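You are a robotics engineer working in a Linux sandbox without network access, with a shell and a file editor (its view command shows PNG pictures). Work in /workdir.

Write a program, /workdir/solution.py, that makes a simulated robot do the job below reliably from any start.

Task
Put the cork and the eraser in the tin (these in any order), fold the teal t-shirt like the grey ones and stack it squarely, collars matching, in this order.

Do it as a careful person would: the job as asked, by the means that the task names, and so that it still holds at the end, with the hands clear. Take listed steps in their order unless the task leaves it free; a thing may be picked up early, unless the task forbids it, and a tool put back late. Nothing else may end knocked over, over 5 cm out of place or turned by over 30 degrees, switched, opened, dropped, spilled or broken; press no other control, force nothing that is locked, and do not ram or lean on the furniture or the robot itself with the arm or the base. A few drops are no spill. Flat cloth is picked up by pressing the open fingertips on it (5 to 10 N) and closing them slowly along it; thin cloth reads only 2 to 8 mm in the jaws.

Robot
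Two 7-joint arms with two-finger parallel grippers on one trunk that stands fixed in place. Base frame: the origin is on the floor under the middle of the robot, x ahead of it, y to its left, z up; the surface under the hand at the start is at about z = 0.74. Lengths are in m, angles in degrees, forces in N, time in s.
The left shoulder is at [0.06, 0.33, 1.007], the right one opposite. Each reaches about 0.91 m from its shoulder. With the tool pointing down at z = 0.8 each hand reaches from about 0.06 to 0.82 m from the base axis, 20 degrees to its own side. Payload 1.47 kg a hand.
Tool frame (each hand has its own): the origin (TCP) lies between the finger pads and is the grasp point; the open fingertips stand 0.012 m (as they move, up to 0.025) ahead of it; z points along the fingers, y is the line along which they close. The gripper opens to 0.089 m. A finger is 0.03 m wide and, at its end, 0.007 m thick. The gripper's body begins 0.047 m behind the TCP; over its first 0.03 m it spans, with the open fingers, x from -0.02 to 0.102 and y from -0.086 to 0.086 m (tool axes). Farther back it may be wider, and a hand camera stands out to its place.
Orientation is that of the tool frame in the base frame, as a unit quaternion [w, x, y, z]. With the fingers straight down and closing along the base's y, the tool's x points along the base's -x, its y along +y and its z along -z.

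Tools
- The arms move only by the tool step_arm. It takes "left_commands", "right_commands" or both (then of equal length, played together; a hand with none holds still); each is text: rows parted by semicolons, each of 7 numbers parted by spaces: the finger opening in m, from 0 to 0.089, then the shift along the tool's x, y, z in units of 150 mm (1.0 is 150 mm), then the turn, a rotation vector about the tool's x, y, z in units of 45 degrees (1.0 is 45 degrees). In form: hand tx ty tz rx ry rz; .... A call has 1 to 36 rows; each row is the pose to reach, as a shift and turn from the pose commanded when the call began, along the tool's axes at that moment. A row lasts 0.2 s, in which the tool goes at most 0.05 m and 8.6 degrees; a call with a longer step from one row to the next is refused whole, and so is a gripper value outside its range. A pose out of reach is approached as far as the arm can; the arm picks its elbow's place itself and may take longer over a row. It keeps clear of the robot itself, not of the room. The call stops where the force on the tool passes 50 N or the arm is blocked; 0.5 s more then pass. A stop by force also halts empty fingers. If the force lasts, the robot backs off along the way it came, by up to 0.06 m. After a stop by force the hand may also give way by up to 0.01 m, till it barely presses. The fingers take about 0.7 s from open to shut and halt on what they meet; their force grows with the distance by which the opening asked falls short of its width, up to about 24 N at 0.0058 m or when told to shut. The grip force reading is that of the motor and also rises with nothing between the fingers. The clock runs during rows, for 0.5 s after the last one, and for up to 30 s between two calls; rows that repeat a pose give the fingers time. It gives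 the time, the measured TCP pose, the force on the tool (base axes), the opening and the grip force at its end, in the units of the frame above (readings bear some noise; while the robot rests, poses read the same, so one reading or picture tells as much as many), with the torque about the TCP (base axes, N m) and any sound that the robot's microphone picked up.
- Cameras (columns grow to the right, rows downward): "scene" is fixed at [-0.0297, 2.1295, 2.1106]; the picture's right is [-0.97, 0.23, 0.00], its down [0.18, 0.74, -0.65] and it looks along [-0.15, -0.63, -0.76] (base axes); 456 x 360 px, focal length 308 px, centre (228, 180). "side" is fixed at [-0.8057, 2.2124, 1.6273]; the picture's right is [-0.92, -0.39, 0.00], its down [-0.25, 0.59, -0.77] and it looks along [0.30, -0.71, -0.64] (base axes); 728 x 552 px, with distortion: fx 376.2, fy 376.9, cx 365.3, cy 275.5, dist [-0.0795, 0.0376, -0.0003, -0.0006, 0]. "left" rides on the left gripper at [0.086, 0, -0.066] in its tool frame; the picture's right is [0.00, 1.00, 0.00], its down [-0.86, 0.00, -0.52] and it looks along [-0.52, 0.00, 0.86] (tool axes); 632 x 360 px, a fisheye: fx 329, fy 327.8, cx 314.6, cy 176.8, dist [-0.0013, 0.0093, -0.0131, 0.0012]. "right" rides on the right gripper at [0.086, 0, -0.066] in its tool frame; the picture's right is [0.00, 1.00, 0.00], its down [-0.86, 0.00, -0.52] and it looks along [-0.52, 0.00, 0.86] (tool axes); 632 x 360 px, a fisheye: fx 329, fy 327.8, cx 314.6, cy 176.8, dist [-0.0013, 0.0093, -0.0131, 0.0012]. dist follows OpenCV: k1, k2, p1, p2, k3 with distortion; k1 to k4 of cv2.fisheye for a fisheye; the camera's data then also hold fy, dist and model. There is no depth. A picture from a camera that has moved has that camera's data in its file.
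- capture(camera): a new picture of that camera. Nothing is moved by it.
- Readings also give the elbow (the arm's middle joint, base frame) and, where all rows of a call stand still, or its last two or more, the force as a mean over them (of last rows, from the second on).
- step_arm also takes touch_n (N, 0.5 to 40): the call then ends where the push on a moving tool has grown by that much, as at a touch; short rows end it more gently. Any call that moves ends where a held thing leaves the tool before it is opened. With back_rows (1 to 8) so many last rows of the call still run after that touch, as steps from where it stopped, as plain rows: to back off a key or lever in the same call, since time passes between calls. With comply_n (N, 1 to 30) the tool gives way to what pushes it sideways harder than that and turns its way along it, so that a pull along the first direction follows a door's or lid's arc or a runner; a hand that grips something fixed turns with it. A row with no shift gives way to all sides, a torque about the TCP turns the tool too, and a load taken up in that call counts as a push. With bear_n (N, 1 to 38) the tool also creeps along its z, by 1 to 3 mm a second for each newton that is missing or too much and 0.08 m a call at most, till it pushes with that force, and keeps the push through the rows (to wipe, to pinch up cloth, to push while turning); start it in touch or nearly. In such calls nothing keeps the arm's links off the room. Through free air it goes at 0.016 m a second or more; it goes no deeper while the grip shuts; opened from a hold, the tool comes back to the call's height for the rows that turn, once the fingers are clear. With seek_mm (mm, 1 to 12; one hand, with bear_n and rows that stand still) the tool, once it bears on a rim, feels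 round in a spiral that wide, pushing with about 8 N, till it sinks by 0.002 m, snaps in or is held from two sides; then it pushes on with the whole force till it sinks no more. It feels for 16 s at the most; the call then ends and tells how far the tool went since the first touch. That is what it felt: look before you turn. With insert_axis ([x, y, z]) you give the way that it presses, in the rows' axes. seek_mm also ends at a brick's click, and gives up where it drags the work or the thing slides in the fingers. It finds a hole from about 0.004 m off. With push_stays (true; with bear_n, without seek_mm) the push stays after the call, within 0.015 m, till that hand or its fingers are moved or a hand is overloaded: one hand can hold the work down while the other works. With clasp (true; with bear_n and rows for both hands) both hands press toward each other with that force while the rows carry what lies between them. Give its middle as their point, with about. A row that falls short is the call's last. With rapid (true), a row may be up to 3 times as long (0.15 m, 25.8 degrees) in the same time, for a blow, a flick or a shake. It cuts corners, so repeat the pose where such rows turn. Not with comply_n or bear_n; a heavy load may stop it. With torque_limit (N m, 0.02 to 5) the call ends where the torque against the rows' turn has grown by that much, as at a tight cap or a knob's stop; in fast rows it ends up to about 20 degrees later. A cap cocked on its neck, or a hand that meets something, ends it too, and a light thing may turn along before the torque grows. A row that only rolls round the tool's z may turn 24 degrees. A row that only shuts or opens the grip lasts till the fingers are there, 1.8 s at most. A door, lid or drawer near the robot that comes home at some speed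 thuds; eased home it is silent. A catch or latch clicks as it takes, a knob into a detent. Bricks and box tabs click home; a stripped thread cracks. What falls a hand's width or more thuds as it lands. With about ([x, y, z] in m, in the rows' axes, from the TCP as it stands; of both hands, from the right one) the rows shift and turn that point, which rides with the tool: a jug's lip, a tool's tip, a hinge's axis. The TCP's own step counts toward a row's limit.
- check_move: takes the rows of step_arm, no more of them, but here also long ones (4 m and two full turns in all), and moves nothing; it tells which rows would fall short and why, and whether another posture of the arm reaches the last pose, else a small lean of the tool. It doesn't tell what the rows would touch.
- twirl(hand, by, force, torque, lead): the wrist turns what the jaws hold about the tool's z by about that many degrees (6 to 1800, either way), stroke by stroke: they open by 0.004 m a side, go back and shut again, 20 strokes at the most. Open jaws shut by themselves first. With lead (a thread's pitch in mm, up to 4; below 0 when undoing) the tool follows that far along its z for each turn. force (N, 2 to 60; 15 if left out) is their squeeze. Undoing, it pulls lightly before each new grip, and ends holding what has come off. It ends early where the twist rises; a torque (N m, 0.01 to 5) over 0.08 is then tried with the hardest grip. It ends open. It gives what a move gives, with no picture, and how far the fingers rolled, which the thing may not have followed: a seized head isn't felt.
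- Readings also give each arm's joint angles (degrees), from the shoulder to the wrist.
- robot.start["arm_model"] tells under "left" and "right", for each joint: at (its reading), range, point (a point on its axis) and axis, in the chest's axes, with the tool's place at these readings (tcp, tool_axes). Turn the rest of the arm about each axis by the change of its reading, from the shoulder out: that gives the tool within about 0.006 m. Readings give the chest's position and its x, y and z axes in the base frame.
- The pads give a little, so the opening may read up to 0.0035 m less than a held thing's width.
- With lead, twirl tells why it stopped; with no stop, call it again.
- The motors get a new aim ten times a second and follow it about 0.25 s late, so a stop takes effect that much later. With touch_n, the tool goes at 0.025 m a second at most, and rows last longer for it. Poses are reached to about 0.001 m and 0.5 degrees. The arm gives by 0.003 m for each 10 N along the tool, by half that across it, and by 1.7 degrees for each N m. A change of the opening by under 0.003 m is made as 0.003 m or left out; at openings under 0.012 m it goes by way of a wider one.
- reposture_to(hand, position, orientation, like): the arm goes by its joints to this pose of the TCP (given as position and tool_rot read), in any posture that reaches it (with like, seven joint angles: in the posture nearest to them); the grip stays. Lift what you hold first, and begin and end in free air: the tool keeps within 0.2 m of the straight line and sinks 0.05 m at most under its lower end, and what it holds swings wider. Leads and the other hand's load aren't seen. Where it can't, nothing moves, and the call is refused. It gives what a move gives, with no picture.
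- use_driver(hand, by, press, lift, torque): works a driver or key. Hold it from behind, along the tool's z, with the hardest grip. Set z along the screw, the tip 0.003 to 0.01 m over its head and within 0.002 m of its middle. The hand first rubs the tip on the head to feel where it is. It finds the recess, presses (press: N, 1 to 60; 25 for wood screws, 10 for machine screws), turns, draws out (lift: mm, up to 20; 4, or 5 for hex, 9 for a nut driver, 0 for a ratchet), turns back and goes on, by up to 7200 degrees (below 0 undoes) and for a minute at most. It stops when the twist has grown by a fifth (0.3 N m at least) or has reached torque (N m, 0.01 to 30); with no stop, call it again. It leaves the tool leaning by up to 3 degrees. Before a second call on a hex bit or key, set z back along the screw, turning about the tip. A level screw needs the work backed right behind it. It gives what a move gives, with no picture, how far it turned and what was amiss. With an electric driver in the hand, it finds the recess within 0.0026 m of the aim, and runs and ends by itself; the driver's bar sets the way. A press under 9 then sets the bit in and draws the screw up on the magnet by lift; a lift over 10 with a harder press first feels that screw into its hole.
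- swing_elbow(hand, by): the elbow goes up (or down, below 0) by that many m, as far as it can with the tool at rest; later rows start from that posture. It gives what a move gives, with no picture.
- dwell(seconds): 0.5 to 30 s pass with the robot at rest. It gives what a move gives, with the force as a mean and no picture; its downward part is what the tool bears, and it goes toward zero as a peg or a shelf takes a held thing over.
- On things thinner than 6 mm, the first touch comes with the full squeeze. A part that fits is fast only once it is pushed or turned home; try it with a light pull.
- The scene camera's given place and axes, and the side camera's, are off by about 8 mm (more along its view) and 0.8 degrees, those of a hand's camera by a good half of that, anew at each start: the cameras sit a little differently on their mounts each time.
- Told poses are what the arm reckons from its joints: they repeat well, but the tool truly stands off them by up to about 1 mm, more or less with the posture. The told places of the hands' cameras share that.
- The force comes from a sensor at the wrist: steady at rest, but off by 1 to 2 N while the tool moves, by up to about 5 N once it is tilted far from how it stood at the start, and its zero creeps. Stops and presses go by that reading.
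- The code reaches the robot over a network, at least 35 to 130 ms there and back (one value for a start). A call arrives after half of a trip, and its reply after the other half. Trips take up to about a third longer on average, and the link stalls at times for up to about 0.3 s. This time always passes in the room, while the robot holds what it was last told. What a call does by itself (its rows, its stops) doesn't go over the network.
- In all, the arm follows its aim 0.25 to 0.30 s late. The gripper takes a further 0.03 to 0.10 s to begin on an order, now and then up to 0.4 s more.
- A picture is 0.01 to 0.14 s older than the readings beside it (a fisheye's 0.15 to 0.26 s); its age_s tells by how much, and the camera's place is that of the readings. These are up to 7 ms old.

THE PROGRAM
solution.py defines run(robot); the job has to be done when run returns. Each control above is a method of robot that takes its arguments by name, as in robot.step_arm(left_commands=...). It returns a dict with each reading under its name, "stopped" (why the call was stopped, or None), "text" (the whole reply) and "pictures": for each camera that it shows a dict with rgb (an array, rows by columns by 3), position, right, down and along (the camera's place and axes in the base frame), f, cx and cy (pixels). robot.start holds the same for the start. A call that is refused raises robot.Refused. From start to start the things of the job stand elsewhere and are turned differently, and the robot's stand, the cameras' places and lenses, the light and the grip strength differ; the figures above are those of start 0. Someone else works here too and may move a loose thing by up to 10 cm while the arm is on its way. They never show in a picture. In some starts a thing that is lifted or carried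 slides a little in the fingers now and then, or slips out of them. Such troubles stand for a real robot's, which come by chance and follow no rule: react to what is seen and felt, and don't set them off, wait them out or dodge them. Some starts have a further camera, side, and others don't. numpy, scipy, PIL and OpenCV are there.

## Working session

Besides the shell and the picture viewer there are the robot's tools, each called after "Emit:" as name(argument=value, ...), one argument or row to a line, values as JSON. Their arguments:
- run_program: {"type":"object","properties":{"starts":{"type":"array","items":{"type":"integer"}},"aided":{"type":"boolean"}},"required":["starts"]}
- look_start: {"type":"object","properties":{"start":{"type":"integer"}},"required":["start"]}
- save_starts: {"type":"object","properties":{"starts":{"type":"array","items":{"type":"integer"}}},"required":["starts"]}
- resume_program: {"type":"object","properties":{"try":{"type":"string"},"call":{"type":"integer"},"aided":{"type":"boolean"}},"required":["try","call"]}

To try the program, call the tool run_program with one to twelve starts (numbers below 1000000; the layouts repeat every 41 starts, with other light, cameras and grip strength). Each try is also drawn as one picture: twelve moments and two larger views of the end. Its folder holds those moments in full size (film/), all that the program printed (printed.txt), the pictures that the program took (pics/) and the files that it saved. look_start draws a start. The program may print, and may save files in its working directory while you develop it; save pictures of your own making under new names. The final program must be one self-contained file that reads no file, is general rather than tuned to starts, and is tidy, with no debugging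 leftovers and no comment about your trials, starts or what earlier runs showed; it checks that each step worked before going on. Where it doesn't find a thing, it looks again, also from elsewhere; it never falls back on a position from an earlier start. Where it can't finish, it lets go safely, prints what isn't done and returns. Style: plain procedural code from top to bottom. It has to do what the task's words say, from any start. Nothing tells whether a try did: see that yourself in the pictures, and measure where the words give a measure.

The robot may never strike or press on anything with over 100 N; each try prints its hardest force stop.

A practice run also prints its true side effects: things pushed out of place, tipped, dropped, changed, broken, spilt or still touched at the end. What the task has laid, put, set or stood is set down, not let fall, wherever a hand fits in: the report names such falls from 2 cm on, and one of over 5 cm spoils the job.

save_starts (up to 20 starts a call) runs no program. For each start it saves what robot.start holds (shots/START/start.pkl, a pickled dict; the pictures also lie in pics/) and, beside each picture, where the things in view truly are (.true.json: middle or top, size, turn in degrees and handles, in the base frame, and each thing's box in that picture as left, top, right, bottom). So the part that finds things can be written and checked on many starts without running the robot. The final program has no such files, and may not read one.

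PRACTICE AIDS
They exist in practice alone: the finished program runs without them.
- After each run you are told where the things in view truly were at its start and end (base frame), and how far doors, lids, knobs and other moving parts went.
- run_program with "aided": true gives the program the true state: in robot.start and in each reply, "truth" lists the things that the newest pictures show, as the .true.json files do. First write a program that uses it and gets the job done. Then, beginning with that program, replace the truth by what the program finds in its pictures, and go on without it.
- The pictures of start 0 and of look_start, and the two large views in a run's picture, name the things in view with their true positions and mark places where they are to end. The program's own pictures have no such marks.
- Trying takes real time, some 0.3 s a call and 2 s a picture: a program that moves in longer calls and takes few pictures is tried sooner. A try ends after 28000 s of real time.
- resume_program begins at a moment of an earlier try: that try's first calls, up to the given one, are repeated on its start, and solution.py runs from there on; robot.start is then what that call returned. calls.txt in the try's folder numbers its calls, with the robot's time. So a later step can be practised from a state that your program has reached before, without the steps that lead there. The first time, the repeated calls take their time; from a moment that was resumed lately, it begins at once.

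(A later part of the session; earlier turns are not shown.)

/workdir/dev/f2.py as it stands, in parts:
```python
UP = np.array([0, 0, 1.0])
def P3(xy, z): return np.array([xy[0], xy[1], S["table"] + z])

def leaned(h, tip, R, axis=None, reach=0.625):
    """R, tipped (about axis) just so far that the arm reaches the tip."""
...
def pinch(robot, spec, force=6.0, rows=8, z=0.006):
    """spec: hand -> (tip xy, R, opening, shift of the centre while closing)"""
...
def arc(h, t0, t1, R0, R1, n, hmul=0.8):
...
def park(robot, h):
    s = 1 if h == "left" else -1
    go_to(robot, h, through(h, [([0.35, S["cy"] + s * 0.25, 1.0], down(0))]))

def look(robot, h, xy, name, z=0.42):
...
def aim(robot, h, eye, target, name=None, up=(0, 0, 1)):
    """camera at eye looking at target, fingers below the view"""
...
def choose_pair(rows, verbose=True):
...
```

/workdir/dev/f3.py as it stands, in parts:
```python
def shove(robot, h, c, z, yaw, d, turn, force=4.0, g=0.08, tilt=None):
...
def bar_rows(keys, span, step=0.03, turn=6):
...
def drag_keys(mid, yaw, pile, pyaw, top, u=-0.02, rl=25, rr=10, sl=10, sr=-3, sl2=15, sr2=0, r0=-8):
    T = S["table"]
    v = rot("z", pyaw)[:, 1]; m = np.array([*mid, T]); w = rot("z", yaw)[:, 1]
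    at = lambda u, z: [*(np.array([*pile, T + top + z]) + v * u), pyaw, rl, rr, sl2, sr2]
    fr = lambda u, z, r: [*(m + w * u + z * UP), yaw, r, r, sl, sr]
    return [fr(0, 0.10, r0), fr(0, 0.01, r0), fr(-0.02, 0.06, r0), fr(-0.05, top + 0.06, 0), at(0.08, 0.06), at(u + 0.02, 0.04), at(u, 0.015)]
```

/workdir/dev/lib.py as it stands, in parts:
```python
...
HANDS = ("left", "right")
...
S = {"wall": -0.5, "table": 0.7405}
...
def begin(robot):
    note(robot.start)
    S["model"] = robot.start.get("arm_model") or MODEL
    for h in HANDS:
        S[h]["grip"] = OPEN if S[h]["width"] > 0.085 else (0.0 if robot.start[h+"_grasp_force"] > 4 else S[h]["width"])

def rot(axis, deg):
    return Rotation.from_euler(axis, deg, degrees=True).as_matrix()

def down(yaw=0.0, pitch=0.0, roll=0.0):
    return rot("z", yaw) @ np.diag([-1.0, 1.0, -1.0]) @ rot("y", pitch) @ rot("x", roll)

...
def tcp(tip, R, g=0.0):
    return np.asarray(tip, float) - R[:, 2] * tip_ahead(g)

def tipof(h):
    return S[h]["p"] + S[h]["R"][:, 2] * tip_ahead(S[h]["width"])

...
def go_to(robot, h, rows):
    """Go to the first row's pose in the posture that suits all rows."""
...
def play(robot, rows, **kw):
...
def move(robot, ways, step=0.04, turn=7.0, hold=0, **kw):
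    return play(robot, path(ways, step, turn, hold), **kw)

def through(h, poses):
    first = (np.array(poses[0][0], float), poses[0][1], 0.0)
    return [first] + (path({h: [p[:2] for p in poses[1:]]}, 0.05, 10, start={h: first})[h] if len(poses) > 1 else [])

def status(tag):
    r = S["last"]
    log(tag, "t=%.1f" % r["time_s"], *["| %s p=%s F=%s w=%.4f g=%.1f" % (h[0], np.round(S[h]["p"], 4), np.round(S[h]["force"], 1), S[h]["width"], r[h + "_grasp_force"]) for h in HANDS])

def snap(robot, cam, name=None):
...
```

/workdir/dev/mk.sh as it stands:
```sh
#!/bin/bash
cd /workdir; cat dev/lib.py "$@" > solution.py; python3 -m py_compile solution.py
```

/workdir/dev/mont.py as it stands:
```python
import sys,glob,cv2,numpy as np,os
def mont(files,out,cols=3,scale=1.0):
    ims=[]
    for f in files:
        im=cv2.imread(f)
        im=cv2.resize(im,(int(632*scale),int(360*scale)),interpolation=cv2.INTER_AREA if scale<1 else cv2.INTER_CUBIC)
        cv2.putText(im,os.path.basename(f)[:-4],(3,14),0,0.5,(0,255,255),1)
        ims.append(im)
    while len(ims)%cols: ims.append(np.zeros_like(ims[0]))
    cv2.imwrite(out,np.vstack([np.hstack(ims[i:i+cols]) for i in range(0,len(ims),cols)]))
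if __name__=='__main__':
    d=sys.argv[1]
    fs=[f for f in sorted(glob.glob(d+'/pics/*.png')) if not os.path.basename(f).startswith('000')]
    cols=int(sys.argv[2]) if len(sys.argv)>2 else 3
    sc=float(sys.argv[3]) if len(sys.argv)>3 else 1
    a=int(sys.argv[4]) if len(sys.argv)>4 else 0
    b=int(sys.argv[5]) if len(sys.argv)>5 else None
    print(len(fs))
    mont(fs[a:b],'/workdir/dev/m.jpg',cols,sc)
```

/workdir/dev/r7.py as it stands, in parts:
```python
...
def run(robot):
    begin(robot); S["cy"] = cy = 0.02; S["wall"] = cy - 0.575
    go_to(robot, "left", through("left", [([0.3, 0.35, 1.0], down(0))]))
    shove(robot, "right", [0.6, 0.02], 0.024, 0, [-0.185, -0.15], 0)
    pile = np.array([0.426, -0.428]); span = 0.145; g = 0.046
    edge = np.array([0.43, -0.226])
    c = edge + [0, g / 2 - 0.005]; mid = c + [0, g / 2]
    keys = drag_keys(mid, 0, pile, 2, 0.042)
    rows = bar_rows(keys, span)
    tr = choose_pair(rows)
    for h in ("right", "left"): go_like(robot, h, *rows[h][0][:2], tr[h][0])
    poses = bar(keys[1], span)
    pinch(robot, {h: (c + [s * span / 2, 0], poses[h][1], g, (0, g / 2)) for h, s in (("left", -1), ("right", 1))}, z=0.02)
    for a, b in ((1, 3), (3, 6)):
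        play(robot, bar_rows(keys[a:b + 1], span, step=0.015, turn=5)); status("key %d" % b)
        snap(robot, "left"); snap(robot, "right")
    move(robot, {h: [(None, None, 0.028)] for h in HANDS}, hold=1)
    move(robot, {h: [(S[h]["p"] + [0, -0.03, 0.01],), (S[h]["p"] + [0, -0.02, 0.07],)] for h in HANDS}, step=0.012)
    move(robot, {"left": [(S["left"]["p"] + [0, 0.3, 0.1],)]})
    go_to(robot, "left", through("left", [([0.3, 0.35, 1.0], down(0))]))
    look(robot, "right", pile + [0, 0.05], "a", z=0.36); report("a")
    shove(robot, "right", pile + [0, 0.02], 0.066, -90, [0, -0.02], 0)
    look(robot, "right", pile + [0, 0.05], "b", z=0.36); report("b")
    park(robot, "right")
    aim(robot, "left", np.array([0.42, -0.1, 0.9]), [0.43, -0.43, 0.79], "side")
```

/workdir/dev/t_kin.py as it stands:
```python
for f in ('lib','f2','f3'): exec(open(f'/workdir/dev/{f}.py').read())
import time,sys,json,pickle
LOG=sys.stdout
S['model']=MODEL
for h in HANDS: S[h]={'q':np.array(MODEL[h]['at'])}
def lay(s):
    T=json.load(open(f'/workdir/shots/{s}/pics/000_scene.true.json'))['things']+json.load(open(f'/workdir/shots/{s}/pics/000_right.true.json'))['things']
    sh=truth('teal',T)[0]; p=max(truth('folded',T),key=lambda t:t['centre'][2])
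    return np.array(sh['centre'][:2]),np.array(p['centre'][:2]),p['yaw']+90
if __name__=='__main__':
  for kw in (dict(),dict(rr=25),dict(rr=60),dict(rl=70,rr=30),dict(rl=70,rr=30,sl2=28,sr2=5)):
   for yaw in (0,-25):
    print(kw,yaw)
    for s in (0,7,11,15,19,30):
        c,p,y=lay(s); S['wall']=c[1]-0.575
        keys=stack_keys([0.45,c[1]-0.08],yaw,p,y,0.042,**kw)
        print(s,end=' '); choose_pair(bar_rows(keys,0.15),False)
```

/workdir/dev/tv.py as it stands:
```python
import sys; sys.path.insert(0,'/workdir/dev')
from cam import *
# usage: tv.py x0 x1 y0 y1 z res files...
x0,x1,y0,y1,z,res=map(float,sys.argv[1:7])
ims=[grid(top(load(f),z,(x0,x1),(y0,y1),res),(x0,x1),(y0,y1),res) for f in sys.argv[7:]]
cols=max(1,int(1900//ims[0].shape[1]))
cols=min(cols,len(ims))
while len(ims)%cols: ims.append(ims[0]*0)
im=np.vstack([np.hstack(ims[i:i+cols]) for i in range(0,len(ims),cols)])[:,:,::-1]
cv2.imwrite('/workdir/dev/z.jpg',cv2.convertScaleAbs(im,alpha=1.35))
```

```bash
cd /workdir && cat > dev/t2.py <<'E'
exec(open('/workdir/dev/t_kin.py').read().split("if __name__")[0])
for yaw,dy in ((0,0.32),(-20,0.28),(-30,0.28)):
    print(yaw,dy)
    for s in (0,7,11,15,19,30,35):
        c,p,y=lay(s); S['wall']=c[1]-0.575
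        keys=drag_keys([p[0]+0.03,p[1]+dy],yaw,p,y,0.042,rl=35)
        print(s,end=' '); choose_pair(bar_rows(keys,0.145),False)
E
python3 dev/t2.py
python3 - <<'E'
s=open('/workdir/dev/r7.py').read()
s=s.replace('[-0.185, -0.15], 0)','[-0.12, -0.105], -25)')
s=s.replace('''    edge = np.array([0.43, -0.226])
    c = edge + [0, g / 2 - 0.005]; mid = c + [0, g / 2]
    keys = drag_keys(mid, 0, pile, 2, 0.042)''','''    B = rot("z", -25)[:2, :2]
    edge = np.array([0.48, -0.085]) + B @ [0.015, -0.096]
    c = edge + B @ [0, g / 2 - 0.005]; mid = c + B @ [0, g / 2]
    keys = drag_keys(mid, -25, pile, 2, 0.042, rl=35)''')
s=s.replace('(c + [s * span / 2, 0], poses[h][1], g, (0, g / 2))','(c + B @ [s * span / 2, 0], poses[h][1], g, B @ (0, g / 2))')
open('/workdir/dev/r7.py','w').write(s)
E
dev/mk.sh dev/f2.py dev/f3.py dev/r7.py
```

```text
0 0.32
0 pair gap 0.016 at 6/19 wall 0.048 lim 56 48 miss 0.0000 0.0000
7 pair gap 0.010 at 6/19 wall 0.036 lim 51 64 miss 0.0000 0.0000
11 pair gap 0.038 at 4/19 wall 0.028 lim 13 35 miss 0.0000 0.0000
15 pair gap 0.007 at 6/19 wall 0.031 lim 51 64 miss 0.0000 0.0000
19 pair gap 0.012 at 6/19 wall 0.072 lim 27 9 miss 0.0017 0.0000
30 pair gap 0.040 at 4/19 wall 0.037 lim 41 33 miss 0.0000 0.0000
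35 pair gap 0.009 at 6/19 wall 0.068 lim 48 52 miss 0.0000 0.0000
-20 0.28
0 pair gap 0.032 at 4/18 wall 0.042 lim 46 48 miss 0.0000 0.0000
7 pair gap 0.032 at 4/18 wall 0.045 lim 33 64 miss 0.0000 0.0000
11 pair gap 0.042 at 4/18 wall 0.027 lim 11 35 miss 0.0000 0.0000
15 pair gap 0.033 at 4/20 wall 0.043 lim 35 63 miss 0.0000 0.0000
19 pair gap 0.029 at 6/18 wall 0.072 lim 27 39 miss 0.0017 0.0000
30 pair gap 0.046 at 4/18 wall 0.035 lim 40 33 miss 0.0000 0.0000
35 pair gap 0.033 at 4/18 wall 0.067 lim 43 53 miss 0.0000 0.0000
-30 0.28
0 pair gap 0.036 at 4/18 wall 0.046 lim 35 48 miss 0.0000 0.0000
7 pair gap 0.037 at 4/18 wall 0.043 lim 27 64 miss 0.0000 0.0000
11 pair gap 0.050 at 4/18 wall 0.027 lim 18 35 miss 0.0000 0.0000
15 pair gap 0.038 at 4/22 wall 0.042 lim 22 63 miss 0.0000 0.0000
19 pair gap 0.032 at 4/19 wall 0.072 lim 27 15 miss 0.0017 0.0000
30 pair gap 0.055 at 5/18 wall 0.035 lim 29 33 miss 0.0000 0.0000
35 pair gap 0.038 at 4/18 wall 0.061 lim 32 21 miss 0.0000 0.0000
```

Emit:
resume_program(
  try="010_start0",
  call=61,
  aided=true,
)

```text
start 0: the program ran to its end; ended at 233 s after 36 calls; force stops 0; side effects: none; picture: runs/014_start0/film.png
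truly, at the start (base frame, m): cork middle [0.401, -0.205, 0.757], turned -32.0 degrees; tin top [0.754, -0.316, 0.744], turned -68.0 degrees; eraser middle [0.349, 0.251, 0.748], turned 150.0 degrees; teal t-shirt middle [0.521, 0.02, 0.742], its own corners (two of the hem, then the upper outer ends) [[0.29, -0.146, 0.742], [0.289, 0.187, 0.742], [0.636, 0.273, 0.743], [0.636, -0.232, 0.743]], the middle of its top edge [0.724, 0.02, 0.742], 100% lying open; palette middle [0.393, 0.383, 0.749], turned -90.0 degrees; thimble cup middle [0.32, 0.381, 0.753], turned -90.0 degrees; model cradle middle [0.486, 0.41, 0.747], turned -90.0 degrees; folded grey t-shirt middle [0.426, -0.428, 0.771], turned -88.0 degrees; wooden painting handle middle [0.398, 0.453, 0.768], turned -90.0 degrees; folded grey t-shirt middle [0.436, -0.424, 0.75], turned -91.0 degrees; coal store middle [0.582, 0.44, 0.774], turned -90.0 degrees; thimble cup middle [0.32, 0.443, 0.753], turned -90.0 degrees
truly, at the end (base frame, m): cork middle [0.766, -0.345, 0.761], turned -33.0 degrees; tin top [0.755, -0.316, 0.744], turned -68.0 degrees; eraser middle [0.74, -0.284, 0.752], turned 180.0 degrees; teal t-shirt middle [0.415, -0.4, 0.789], its own corners (two of the hem, then the upper outer ends) [[0.538, -0.438, 0.785], [0.511, -0.323, 0.772], [0.441, -0.438, 0.792], [0.427, -0.347, 0.795]], the middle of its top edge [0.522, -0.367, 0.783], 27% lying open; folded grey t-shirt middle [0.426, -0.429, 0.771], turned -88.0 degrees; folded grey t-shirt middle [0.436, -0.424, 0.75], turned -91.0 degrees; tin middle [0.755, -0.316, 0.75], turned -68.0 degrees
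```

```bash
cd /workdir && cat runs/014_start0/log.txt | grep -v "^ \|^\[\|choose\|repost"; python3 dev/mont.py runs/014_start0 3 1 1
```

```text
pressed t=151.5 | l p=[0.3    0.3501 0.9999] F=[-0.5 -0.1  0.2] w=0.0889 g=0.0 | r p=[0.6003 0.0197 0.769 ] F=[-0.8 -0.2  2.2] w=0.0803 g=0.3
slid t=156.1 | l p=[0.2999 0.35   0.9999] F=[-0.4 -0.2  0. ] w=0.0889 g=0.1 | r p=[ 0.481  -0.0848  0.7671] F=[0.9 1.  4.2] w=0.0781 g=1.6
pair gap 0.035 at 4/18 wall 0.042 lim 39 48 miss 0.0000 0.0000
pressed t=172.2 | l p=[ 0.3935 -0.1326  0.7696] F=[-0.7  1.1  3.8] w=0.0461 g=0.8 | r p=[ 0.5263 -0.1943  0.7689] F=[-0.2 -0.5  1.4] w=0.0461 g=0.1
pinched t=174.8 | l p=[ 0.4035 -0.1134  0.7729] F=[-0.7 -1.2  6.7] w=0.0076 g=11.0 | r p=[ 0.5368 -0.1742  0.7718] F=[-1.8 -1.5  5.9] w=0.0072 g=15.8
key 3 t=177.5 | l p=[ 0.3797 -0.1523  0.8625] F=[ 0.9  0.7 -0.4] w=0.0072 g=9.7 | r p=[ 0.5154 -0.2168  0.8648] F=[-1.1  0.5 -0.5] w=0.0068 g=14.3
key 6 t=182.3 | l p=[ 0.3479 -0.4367  0.819 ] F=[2.1 4.7 2. ] w=0.0072 g=9.1 | r p=[ 0.4994 -0.4407  0.8216] F=[-1.3  0.8  1. ] w=0.0068 g=14.7
a [[0.54, -0.424, 0.786], [0.512, -0.323, 0.772], [0.441, -0.428, 0.794], [0.427, -0.338, 0.792]] [0.522, -0.367, 0.783] 0.27 0.817 [[0.304, -0.324, 0.778], [0.342, -0.498, 0.798], [0.54, -0.463, 0.799], [0.494, -0.283, 0.759]]
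a [0.426, -0.429, 0.771] -88.0
a [0.436, -0.424, 0.75] -91.0
pressed t=207.1 | l p=[0.3001 0.3501 0.9998] F=[-0.3 -0.5 -0.2] w=0.0281 g=0.0 | r p=[ 0.4264 -0.4077  0.8084] F=[-0.2 -0.4  0.9] w=0.0799 g=0.6
slid t=208.3 | l p=[0.3001 0.3502 0.9998] F=[-0.4 -0.5 -0.1] w=0.0281 g=0.0 | r p=[ 0.4259 -0.4274  0.8067] F=[-0.3  2.   2.4] w=0.0803 g=0.7
b [[0.538, -0.438, 0.785], [0.511, -0.323, 0.772], [0.441, -0.438, 0.792], [0.427, -0.347, 0.795]] [0.522, -0.367, 0.783] 0.27 0.815 [[0.306, -0.326, 0.792], [0.339, -0.501, 0.791], [0.538, -0.479, 0.792], [0.493, -0.29, 0.76]]
b [0.426, -0.429, 0.771] -88.0
b [0.436, -0.424, 0.75] -91.0
8
```

View /workdir/dev/m.jpg

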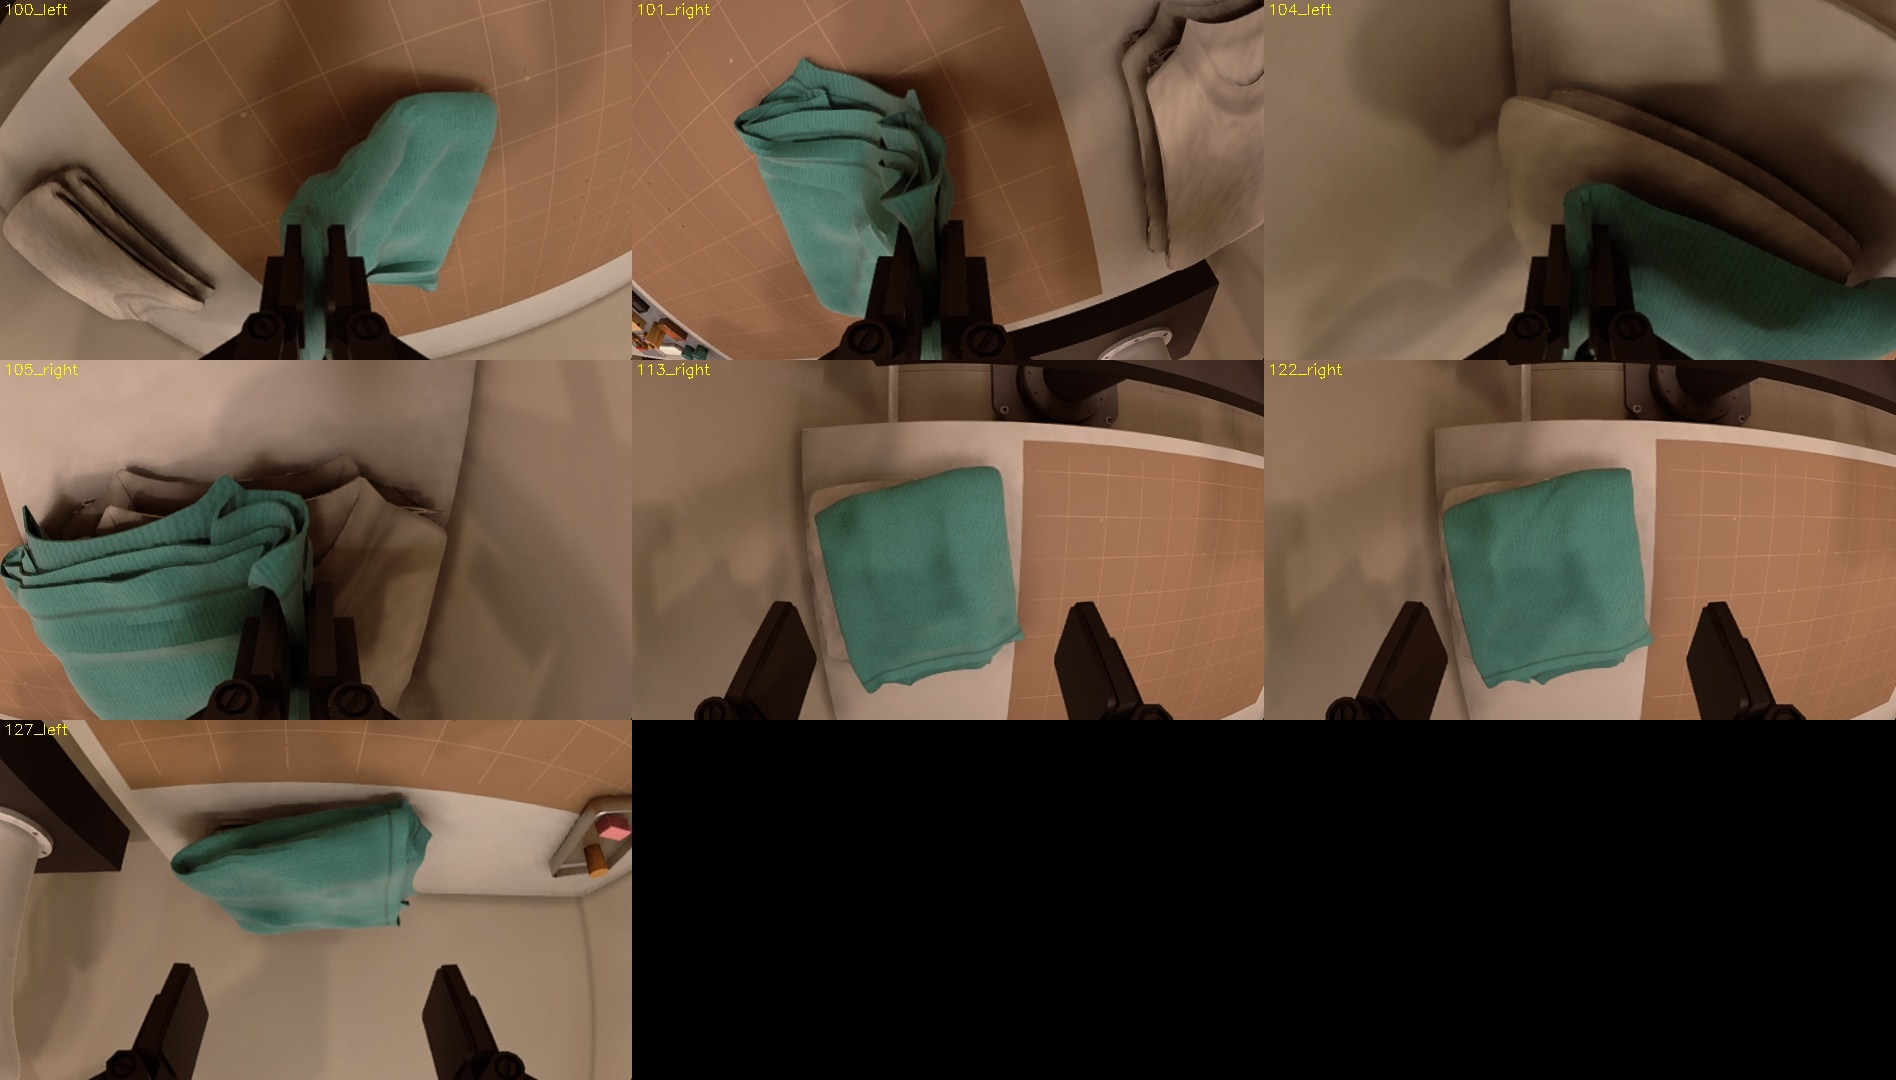

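```bash
cd /workdir && python3 dev/tv.py 0.25 0.78 -0.17 0.2 0.746 0.0006 runs/009_start0/a.pkl runs/009_start0/b.pkl; tail -5 runs/009_start0/log.txt; tail -3 runs/009_start0/calls.txt
```

```text
choose left wall 0.750 way 0.534 lim 10 miss 0.0000 [  19.  -36.   -6.  143.   -4.   73. -165.] [  19.  -36.   -6.  143.   -4.   73. -165.]
repostured left [  18.6  -36.5   -5.8  143.6   -3.4   72.7 -164.9] dev 0.4 
choose right wall 0.164 way 0.164 lim 41 miss 0.0000 [  14.   21.   32.   75.    3.  101. -134.] [  14.   21.   32.   75.    3.  101. -134.]
repostured right [  12.5   20.9   33.7   76.2    2.9  100.  -133.9] dev 1.5 
b [[0.286, -0.022, 0.758], [0.291, 0.066, 0.754], [0.626, -0.02, 0.756], [0.626, 0.064, 0.757]] [0.72, 0.018, 0.742] 0.55 0.767 [[0.289, 0.117, 0.745], [0.287, -0.07, 0.743], [0.711, -0.072, 0.747], [0.719, 0.1, 0.744]]
38 90.8 s reposture_to
39 92.0 s step_arm
40 92.1 s capture
```

View /workdir/dev/z.jpg

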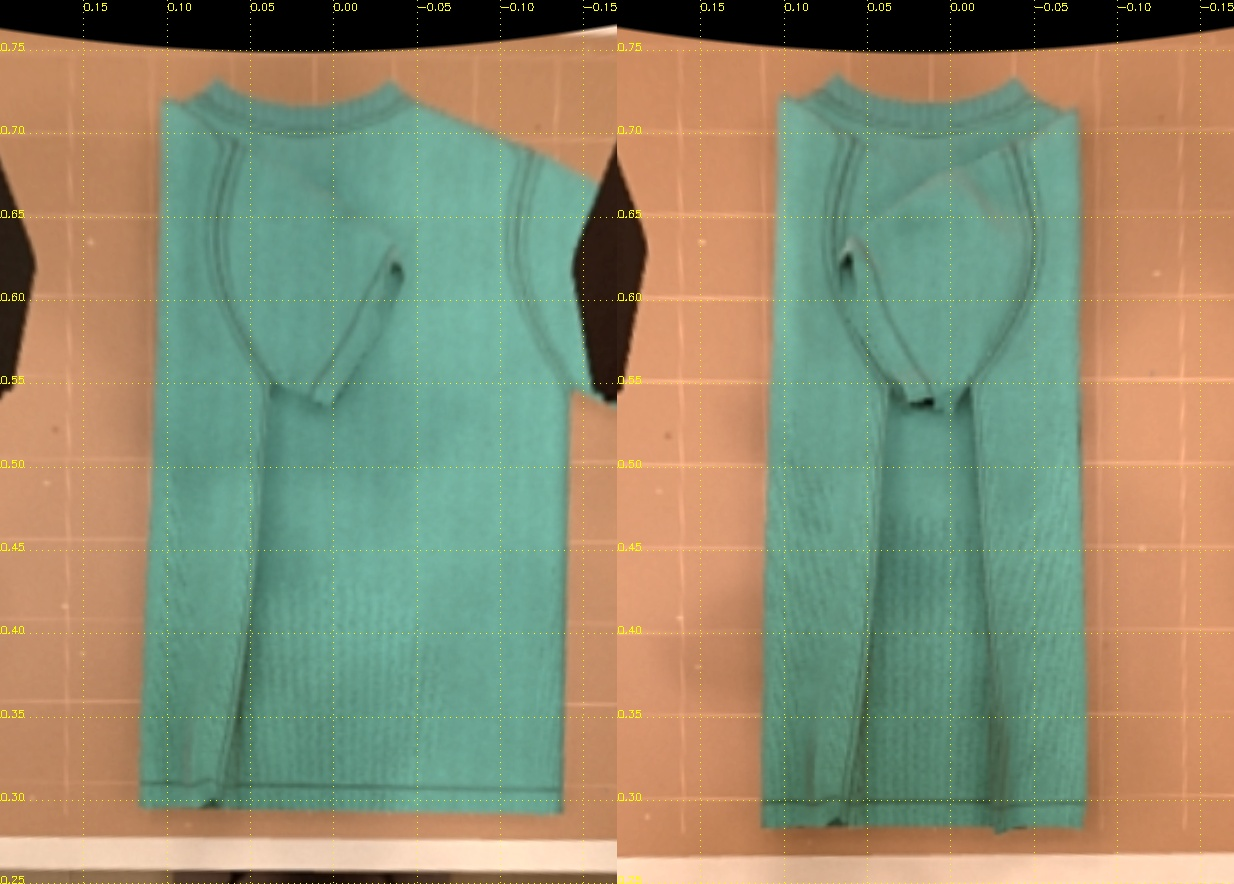

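```bash
cd /workdir && cat >> dev/f3.py <<'E'

def fold_collar(robot, sx, cy, endx, w=0.068):
    g = 0.038
    spec = {}
    plan = {}
    for h, s in (("left", 1), ("right", -1)):
        R = rot("y", 3) @ down(-90 * s)
        spec[h] = (np.array([sx + 0.006 - g / 2, cy + s * w]), R, g, (-g / 2, 0))
        t0 = P3(spec[h][0] + spec[h][3], 0.005); t1 = P3([endx + (g - 0.006), t0[1]], 0.024)
        plan[h] = (t0, t1, rot("y", -15) @ down(-90 * s))
    for h in HANDS:
        c, R, g, d = spec[h]; t0, t1, R1 = plan[h]
        go_to(robot, h, through(h, [(tcp(P3(c, 0.09), R), R), (tcp(t0, R), R)]) + arc(h, t0, t1, R, R1, 10))
    pinch(robot, spec, z=0.01)
    snap(robot, "left"); snap(robot, "right")
    rows = {h: arc(h, tipof(h), plan[h][1], S[h]["R"], plan[h][2], 30) for h in spec}
    for a, b in ((0, 15), (15, 22), (22, 30)):
        play(robot, {h: r[a:b] for h, r in rows.items()}); status("over")
        snap(robot, "left")
    move(robot, {h: [(None, None, 0.026)] for h in HANDS}, hold=1)
    move(robot, {h: [(S[h]["p"] + [-0.035, 0, 0.004],), (S[h]["p"] + [-0.035, 0, 0.12],)] for h in HANDS}, step=0.015)
E
cat > dev/r8.py <<'E'
def run(robot):
    begin(robot); S["cy"] = cy = 0.02; S["wall"] = cy - 0.575
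    shove(robot, "right", [0.38, 0.017], 0.012, 0, [-0.03, 0], 0, g=0.085)
    look(robot, "right", [0.5, S["cy"]], "a")
    park(robot, "right")
    fold_collar(robot, 0.69, 0.016, 0.257)
    go_to(robot, "left", through("left", [([0.3, 0.35, 1.0], down(0))]))
    look(robot, "right", [0.45, S["cy"]], "b")
E
dev/mk.sh dev/f2.py dev/f3.py dev/r8.py
```

```text
(no output)
```

Emit:
resume_program(
  try="009_start0",
  call=40,
  aided=true,
)

```text
start 0: the program ran to its end; ended at 148 s after 28 calls; force stops 0; side effects: none; picture: runs/015_start0/film.png
truly, at the start (base frame, m): cork middle [0.401, -0.205, 0.757], turned -32.0 degrees; tin top [0.754, -0.316, 0.744], turned -68.0 degrees; eraser middle [0.349, 0.251, 0.748], turned 150.0 degrees; teal t-shirt middle [0.521, 0.02, 0.742], its own corners (two of the hem, then the upper outer ends) [[0.29, -0.146, 0.742], [0.289, 0.187, 0.742], [0.636, 0.273, 0.743], [0.636, -0.232, 0.743]], the middle of its top edge [0.724, 0.02, 0.742], 100% lying open; palette middle [0.393, 0.383, 0.749], turned -90.0 degrees; thimble cup middle [0.32, 0.381, 0.753], turned -90.0 degrees; model cradle middle [0.486, 0.41, 0.747], turned -90.0 degrees; folded grey t-shirt middle [0.426, -0.428, 0.771], turned -88.0 degrees; wooden painting handle middle [0.398, 0.453, 0.768], turned -90.0 degrees; folded grey t-shirt middle [0.436, -0.424, 0.75], turned -91.0 degrees; coal store middle [0.582, 0.44, 0.774], turned -90.0 degrees; thimble cup middle [0.32, 0.443, 0.753], turned -90.0 degrees
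truly, at the end (base frame, m): cork middle [0.766, -0.345, 0.761], turned -33.0 degrees; tin top [0.755, -0.316, 0.744], turned -68.0 degrees; eraser middle [0.74, -0.284, 0.752], turned 180.0 degrees; teal t-shirt middle [0.366, 0.02, 0.753], its own corners (two of the hem, then the upper outer ends) [[0.262, -0.019, 0.756], [0.268, 0.07, 0.75], [0.353, -0.023, 0.759], [0.379, -0.021, 0.749]], the middle of its top edge [0.252, 0.017, 0.751], 28% lying open; thimble cup middle [0.32, 0.381, 0.753], turned -90.0 degrees; thimble cup middle [0.32, 0.443, 0.753], turned -90.0 degrees; palette middle [0.393, 0.383, 0.749], turned -90.0 degrees; wooden painting handle middle [0.398, 0.453, 0.768], turned -90.0 degrees; model cradle middle [0.486, 0.41, 0.747], turned -90.0 degrees; purple brush middle [0.374, 0.566, 0.756], turned 1.0 degrees; drip tray middle [0.315, 0.579, 0.746], turned -90.0 degrees; coal store middle [0.582, 0.44, 0.774], turned -90.0 degrees
```

```bash
cd /workdir && cat runs/015_start0/log.txt | grep -v "^ \|^\[\|choose\|repost"; python3 dev/mont.py runs/015_start0 3 1 1
```

```text
pressed t=98.0 | l p=[0.3501 0.2709 1.    ] F=[-0.2 -0.2  0.3] w=0.0241 g=0.1 | r p=[0.3801 0.0176 0.7594] F=[-0.3 -0.5  3.3] w=0.0857 g=1.2
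slid t=99.4 | l p=[0.3501 0.2709 1.    ] F=[-0.2 -0.4  0.3] w=0.0241 g=0.0 | r p=[0.35   0.0172 0.7589] F=[ 1.1 -0.3  2.9] w=0.0857 g=0.9
a [[0.258, -0.018, 0.758], [0.264, 0.067, 0.754], [0.597, -0.021, 0.756], [0.597, 0.062, 0.757]] [0.691, 0.016, 0.742] 0.54 0.767 [[0.259, -0.068, 0.754], [0.681, -0.074, 0.747], [0.69, 0.098, 0.745], [0.263, 0.119, 0.744]]
pressed t=123.2 | l p=[0.679  0.0833 0.7678] F=[-1.3  0.3  6. ] w=0.0385 g=0.8 | r p=[ 0.6788 -0.0523  0.7672] F=[-1.4 -1.6  6.6] w=0.0382 g=0.8
pinched t=125.9 | l p=[0.6613 0.0832 0.7689] F=[ 0.9 -0.9  5.5] w=0.0061 g=10.2 | r p=[ 0.6612 -0.0509  0.7689] F=[1.7 0.5 5.6] w=0.0050 g=6.1
over t=129.9 | l p=[0.4715 0.0836 0.9231] F=[-0.4 -1.2  0.3] w=0.0047 g=23.8 | r p=[ 0.4717 -0.0535  0.9233] F=[ 0.   1.2 -0.1] w=0.0040 g=3.2
over t=132.0 | l p=[0.347  0.0843 0.8654] F=[-0.2 -0.1  0.4] w=0.0047 g=24.4 | r p=[ 0.3476 -0.0518  0.8656] F=[-0.1  0.7  0. ] w=0.0040 g=2.9
over t=134.4 | l p=[0.2824 0.084  0.7885] F=[ 0.1 -0.3  1.6] w=0.0047 g=23.9 | r p=[ 0.2826 -0.0519  0.7882] F=[0.  0.9 0.5] w=0.0040 g=3.6
b [[0.262, -0.019, 0.756], [0.268, 0.07, 0.75], [0.353, -0.023, 0.759], [0.379, -0.021, 0.749]] [0.252, 0.017, 0.751] 0.28 0.776 [[0.268, 0.123, 0.753], [0.262, -0.07, 0.753], [0.464, -0.068, 0.765], [0.455, 0.119, 0.752]]
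8
```

View /workdir/dev/m.jpg

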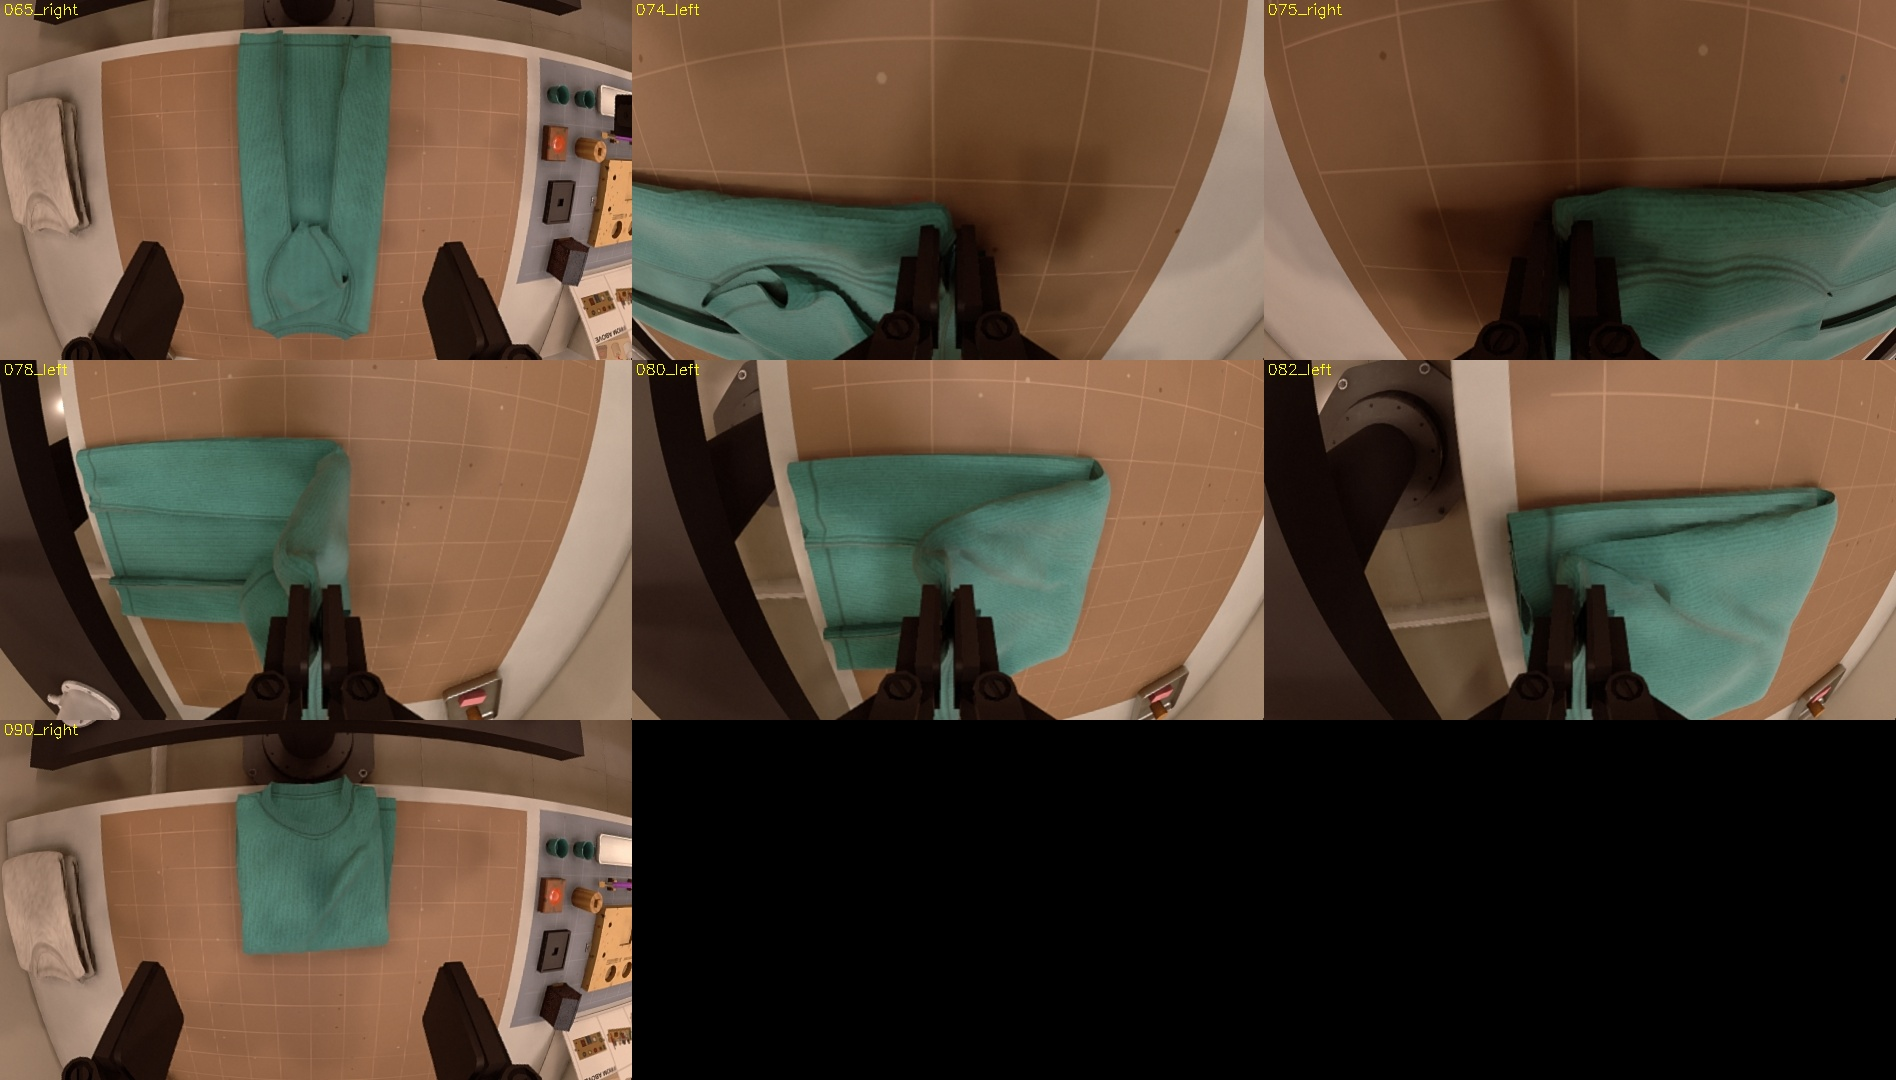

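```bash
cd /workdir && cat >> dev/f3.py <<'E'

def turn_over(robot, ex, cy, length, w=0.066, g=0.05, z=0.02):
    spec = {}
    plan = {}
    for h, s in (("left", 1), ("right", -1)):
        R = rot("y", -6) @ down(-90 * s)
        spec[h] = (np.array([ex - 0.005 + g / 2, cy + s * w]), R, g, (g / 2, 0))
        t0 = P3(spec[h][0] + spec[h][3], 0.005); t1 = P3([t0[0] + 2 * (length - g + 0.005) - 0.01, t0[1]], 0.022)
        plan[h] = (t0, t1, leaned(h, t1 + [0.035, 0, 0], down(-90 * s), [0, 1, 0]))
    for h in HANDS:
        c, R, g, d = spec[h]; t0, t1, R1 = plan[h]
        go_to(robot, h, through(h, [(tcp(P3(c, 0.12), R), R), (tcp(t0, R), R)]) + arc(h, t0, t1, R, R1, 10))
    pinch(robot, spec, z=z)
    snap(robot, "left"); snap(robot, "right")
    rows = {h: arc(h, tipof(h), plan[h][1], S[h]["R"], plan[h][2], 30, 0.95) for h in spec}
    for a, b in ((0, 15), (15, 22), (22, 30)):
        play(robot, {h: r[a:b] for h, r in rows.items()}); status("over")
        snap(robot, "left")
    move(robot, {h: [(None, None, 0.03)] for h in HANDS}, hold=1)
    move(robot, {h: [(S[h]["p"] + [0.04, 0, 0.004],), (S[h]["p"] + [0.04, 0, 0.12],)] for h in HANDS}, step=0.015)
E
cat > dev/r9.py <<'E'
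def run(robot):
    begin(robot); S["cy"] = cy = 0.02; S["wall"] = cy - 0.575
    go_to(robot, "left", through("left", [([0.3, 0.35, 1.0], down(0))]))
    h = "right"; g = 0.08
    R = down(0); p0 = tcp(P3([0.61, 0.02], 0.024), R, g)
    ways = [(p0 + [-0.1, 0, 0], down(-60)), (p0 + [-0.17, 0, 0], down(-120)), (p0 + [-0.21, 0, 0], down(-184))]
    go_to(robot, h, through(h, [(p0 + 0.08 * UP, R), (p0, R)] + ways))
    move(robot, {h: [(p0 + 0.02 * UP, R, g), (p0,)]}, hold=1)
    play(robot, {h: [(S[h]["p"], S[h]["R"], g)] * 8}, bear_n=4); status("pressed")
    for p, R in ways:
        move(robot, {h: [([p[0], p[1], S[h]["p"][2]], R)]}, step=0.008, turn=5, bear_n=4); status("slid")
    move(robot, {h: [(S[h]["p"] + 0.06 * UP,)]})
    look(robot, "right", [0.42, S["cy"]], "a")
    park(robot, "right")
    turn_over(robot, 0.29, 0.02, 0.21)
    go_to(robot, "left", through("left", [([0.3, 0.35, 1.0], down(0))]))
    look(robot, "right", [0.55, S["cy"]], "b")
    park(robot, "right")
    aim(robot, "left", np.array([0.55, 0.33, 0.88]), [0.6, 0.1, 0.75], "side")
E
dev/mk.sh dev/f2.py dev/f3.py dev/r9.py
```

```text
(no output)
```

Emit:
resume_program(
  try="010_start0",
  call=61,
  aided=true,
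)

```text
start 0: the program ran to its end; ended at 215 s after 35 calls; force stops 0; side effects: none; picture: runs/016_start0/film.png
truly, at the start (base frame, m): cork middle [0.401, -0.205, 0.757], turned -32.0 degrees; tin top [0.754, -0.316, 0.744], turned -68.0 degrees; eraser middle [0.349, 0.251, 0.748], turned 150.0 degrees; teal t-shirt middle [0.521, 0.02, 0.742], its own corners (two of the hem, then the upper outer ends) [[0.29, -0.146, 0.742], [0.289, 0.187, 0.742], [0.636, 0.273, 0.743], [0.636, -0.232, 0.743]], the middle of its top edge [0.724, 0.02, 0.742], 100% lying open; palette middle [0.393, 0.383, 0.749], turned -90.0 degrees; thimble cup middle [0.32, 0.381, 0.753], turned -90.0 degrees; model cradle middle [0.486, 0.41, 0.747], turned -90.0 degrees; folded grey t-shirt middle [0.426, -0.428, 0.771], turned -88.0 degrees; wooden painting handle middle [0.398, 0.453, 0.768], turned -90.0 degrees; folded grey t-shirt middle [0.436, -0.424, 0.75], turned -91.0 degrees; coal store middle [0.582, 0.44, 0.774], turned -90.0 degrees; thimble cup middle [0.32, 0.443, 0.753], turned -90.0 degrees
truly, at the end (base frame, m): cork middle [0.766, -0.345, 0.761], turned -33.0 degrees; tin top [0.755, -0.316, 0.744], turned -68.0 degrees; eraser middle [0.74, -0.284, 0.752], turned 180.0 degrees; teal t-shirt middle [0.61, 0.022, 0.753], its own corners (two of the hem, then the upper outer ends) [[0.726, 0.058, 0.756], [0.712, -0.028, 0.762], [0.617, 0.061, 0.752], [0.614, -0.032, 0.754]], the middle of its top edge [0.704, 0.013, 0.746], 28% lying open; coal store middle [0.582, 0.44, 0.774], turned -90.0 degrees; model cradle middle [0.486, 0.41, 0.747], turned -90.0 degrees; palette middle [0.393, 0.383, 0.749], turned -90.0 degrees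; wooden painting handle middle [0.398, 0.453, 0.768], turned -90.0 degrees; folded grey t-shirt middle [0.426, -0.428, 0.771], turned -88.0 degrees; thimble cup middle [0.32, 0.381, 0.753], turned -90.0 degrees; folded grey t-shirt middle [0.436, -0.424, 0.75], turned -91.0 degrees; thimble cup middle [0.32, 0.443, 0.753], turned -90.0 degrees; purple brush middle [0.374, 0.566, 0.756], turned 1.0 degrees
```

```bash
cd /workdir && cat runs/016_start0/log.txt | grep -v "^ \|^\[\|choose\|repost"; python3 dev/mont.py runs/016_start0 3 1 1
```

```text
pressed t=151.4 | l p=[0.3002 0.3499 0.9999] F=[-0.4 -0.2  0. ] w=0.0889 g=0.0 | r p=[0.6104 0.0199 0.7701] F=[-0.2  0.1  1.6] w=0.0803 g=0.1
slid t=154.7 | l p=[0.3002 0.3499 0.9999] F=[-0.4 -0.2  0. ] w=0.0889 g=0.0 | r p=[0.5103 0.02   0.7673] F=[1.1 0.  3.5] w=0.0806 g=1.5
slid t=157.8 | l p=[0.3002 0.3499 0.9999] F=[-0.4  0.   0.1] w=0.0889 g=0.0 | r p=[0.4404 0.0199 0.7674] F=[ 1.1 -0.4  4.3] w=0.0778 g=1.3
slid t=161.0 | l p=[0.3002 0.35   0.9999] F=[-0.3 -0.1 -0.1] w=0.0889 g=0.0 | r p=[0.3995 0.0196 0.7679] F=[ 0.1 -0.2  4.1] w=0.0770 g=0.8
a [[0.279, 0.057, 0.747], [0.287, -0.035, 0.746], [0.377, 0.06, 0.753], [0.374, -0.03, 0.752]] [0.285, 0.013, 0.742] 0.27 0.772 [[0.281, 0.098, 0.758], [0.296, -0.079, 0.767], [0.491, -0.069, 0.751], [0.486, 0.117, 0.752]]
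pressed t=183.5 | l p=[0.3091 0.0853 0.7698] F=[-0.6  0.6  3.1] w=0.0500 g=1.5 | r p=[ 0.3092 -0.0457  0.769 ] F=[-0.6 -0.7  2.9] w=0.0497 g=0.2
pinched t=186.2 | l p=[0.3339 0.0843 0.7733] F=[-2.2 -0.1  5.1] w=0.0086 g=17.2 | r p=[ 0.3338 -0.0446  0.7728] F=[-2.1  0.2  6.3] w=0.0083 g=13.2
over t=190.0 | l p=[0.4939 0.087  0.9281] F=[-0.1 -0.6 -0.5] w=0.0083 g=17.0 | r p=[ 0.4945 -0.0469  0.9287] F=[-0.3  0.5 -0.2] w=0.0076 g=11.6
over t=192.1 | l p=[0.6016 0.0848 0.8669] F=[-0.1 -0.5  0.1] w=0.0083 g=16.6 | r p=[ 0.6014 -0.0469  0.8663] F=[-0.4  0.3 -0.2] w=0.0076 g=11.6
over t=194.6 | l p=[0.6551 0.0864 0.7875] F=[ 0.3 -1.   1.6] w=0.0083 g=16.7 | r p=[ 0.655  -0.0466  0.7867] F=[0.2 0.4 1.8] w=0.0076 g=12.2
b [[0.726, 0.058, 0.756], [0.712, -0.028, 0.762], [0.617, 0.061, 0.752], [0.614, -0.032, 0.754]] [0.704, 0.013, 0.746] 0.28 0.777 [[0.527, -0.067, 0.759], [0.724, -0.077, 0.755], [0.734, 0.102, 0.756], [0.523, 0.119, 0.747]]
9
```

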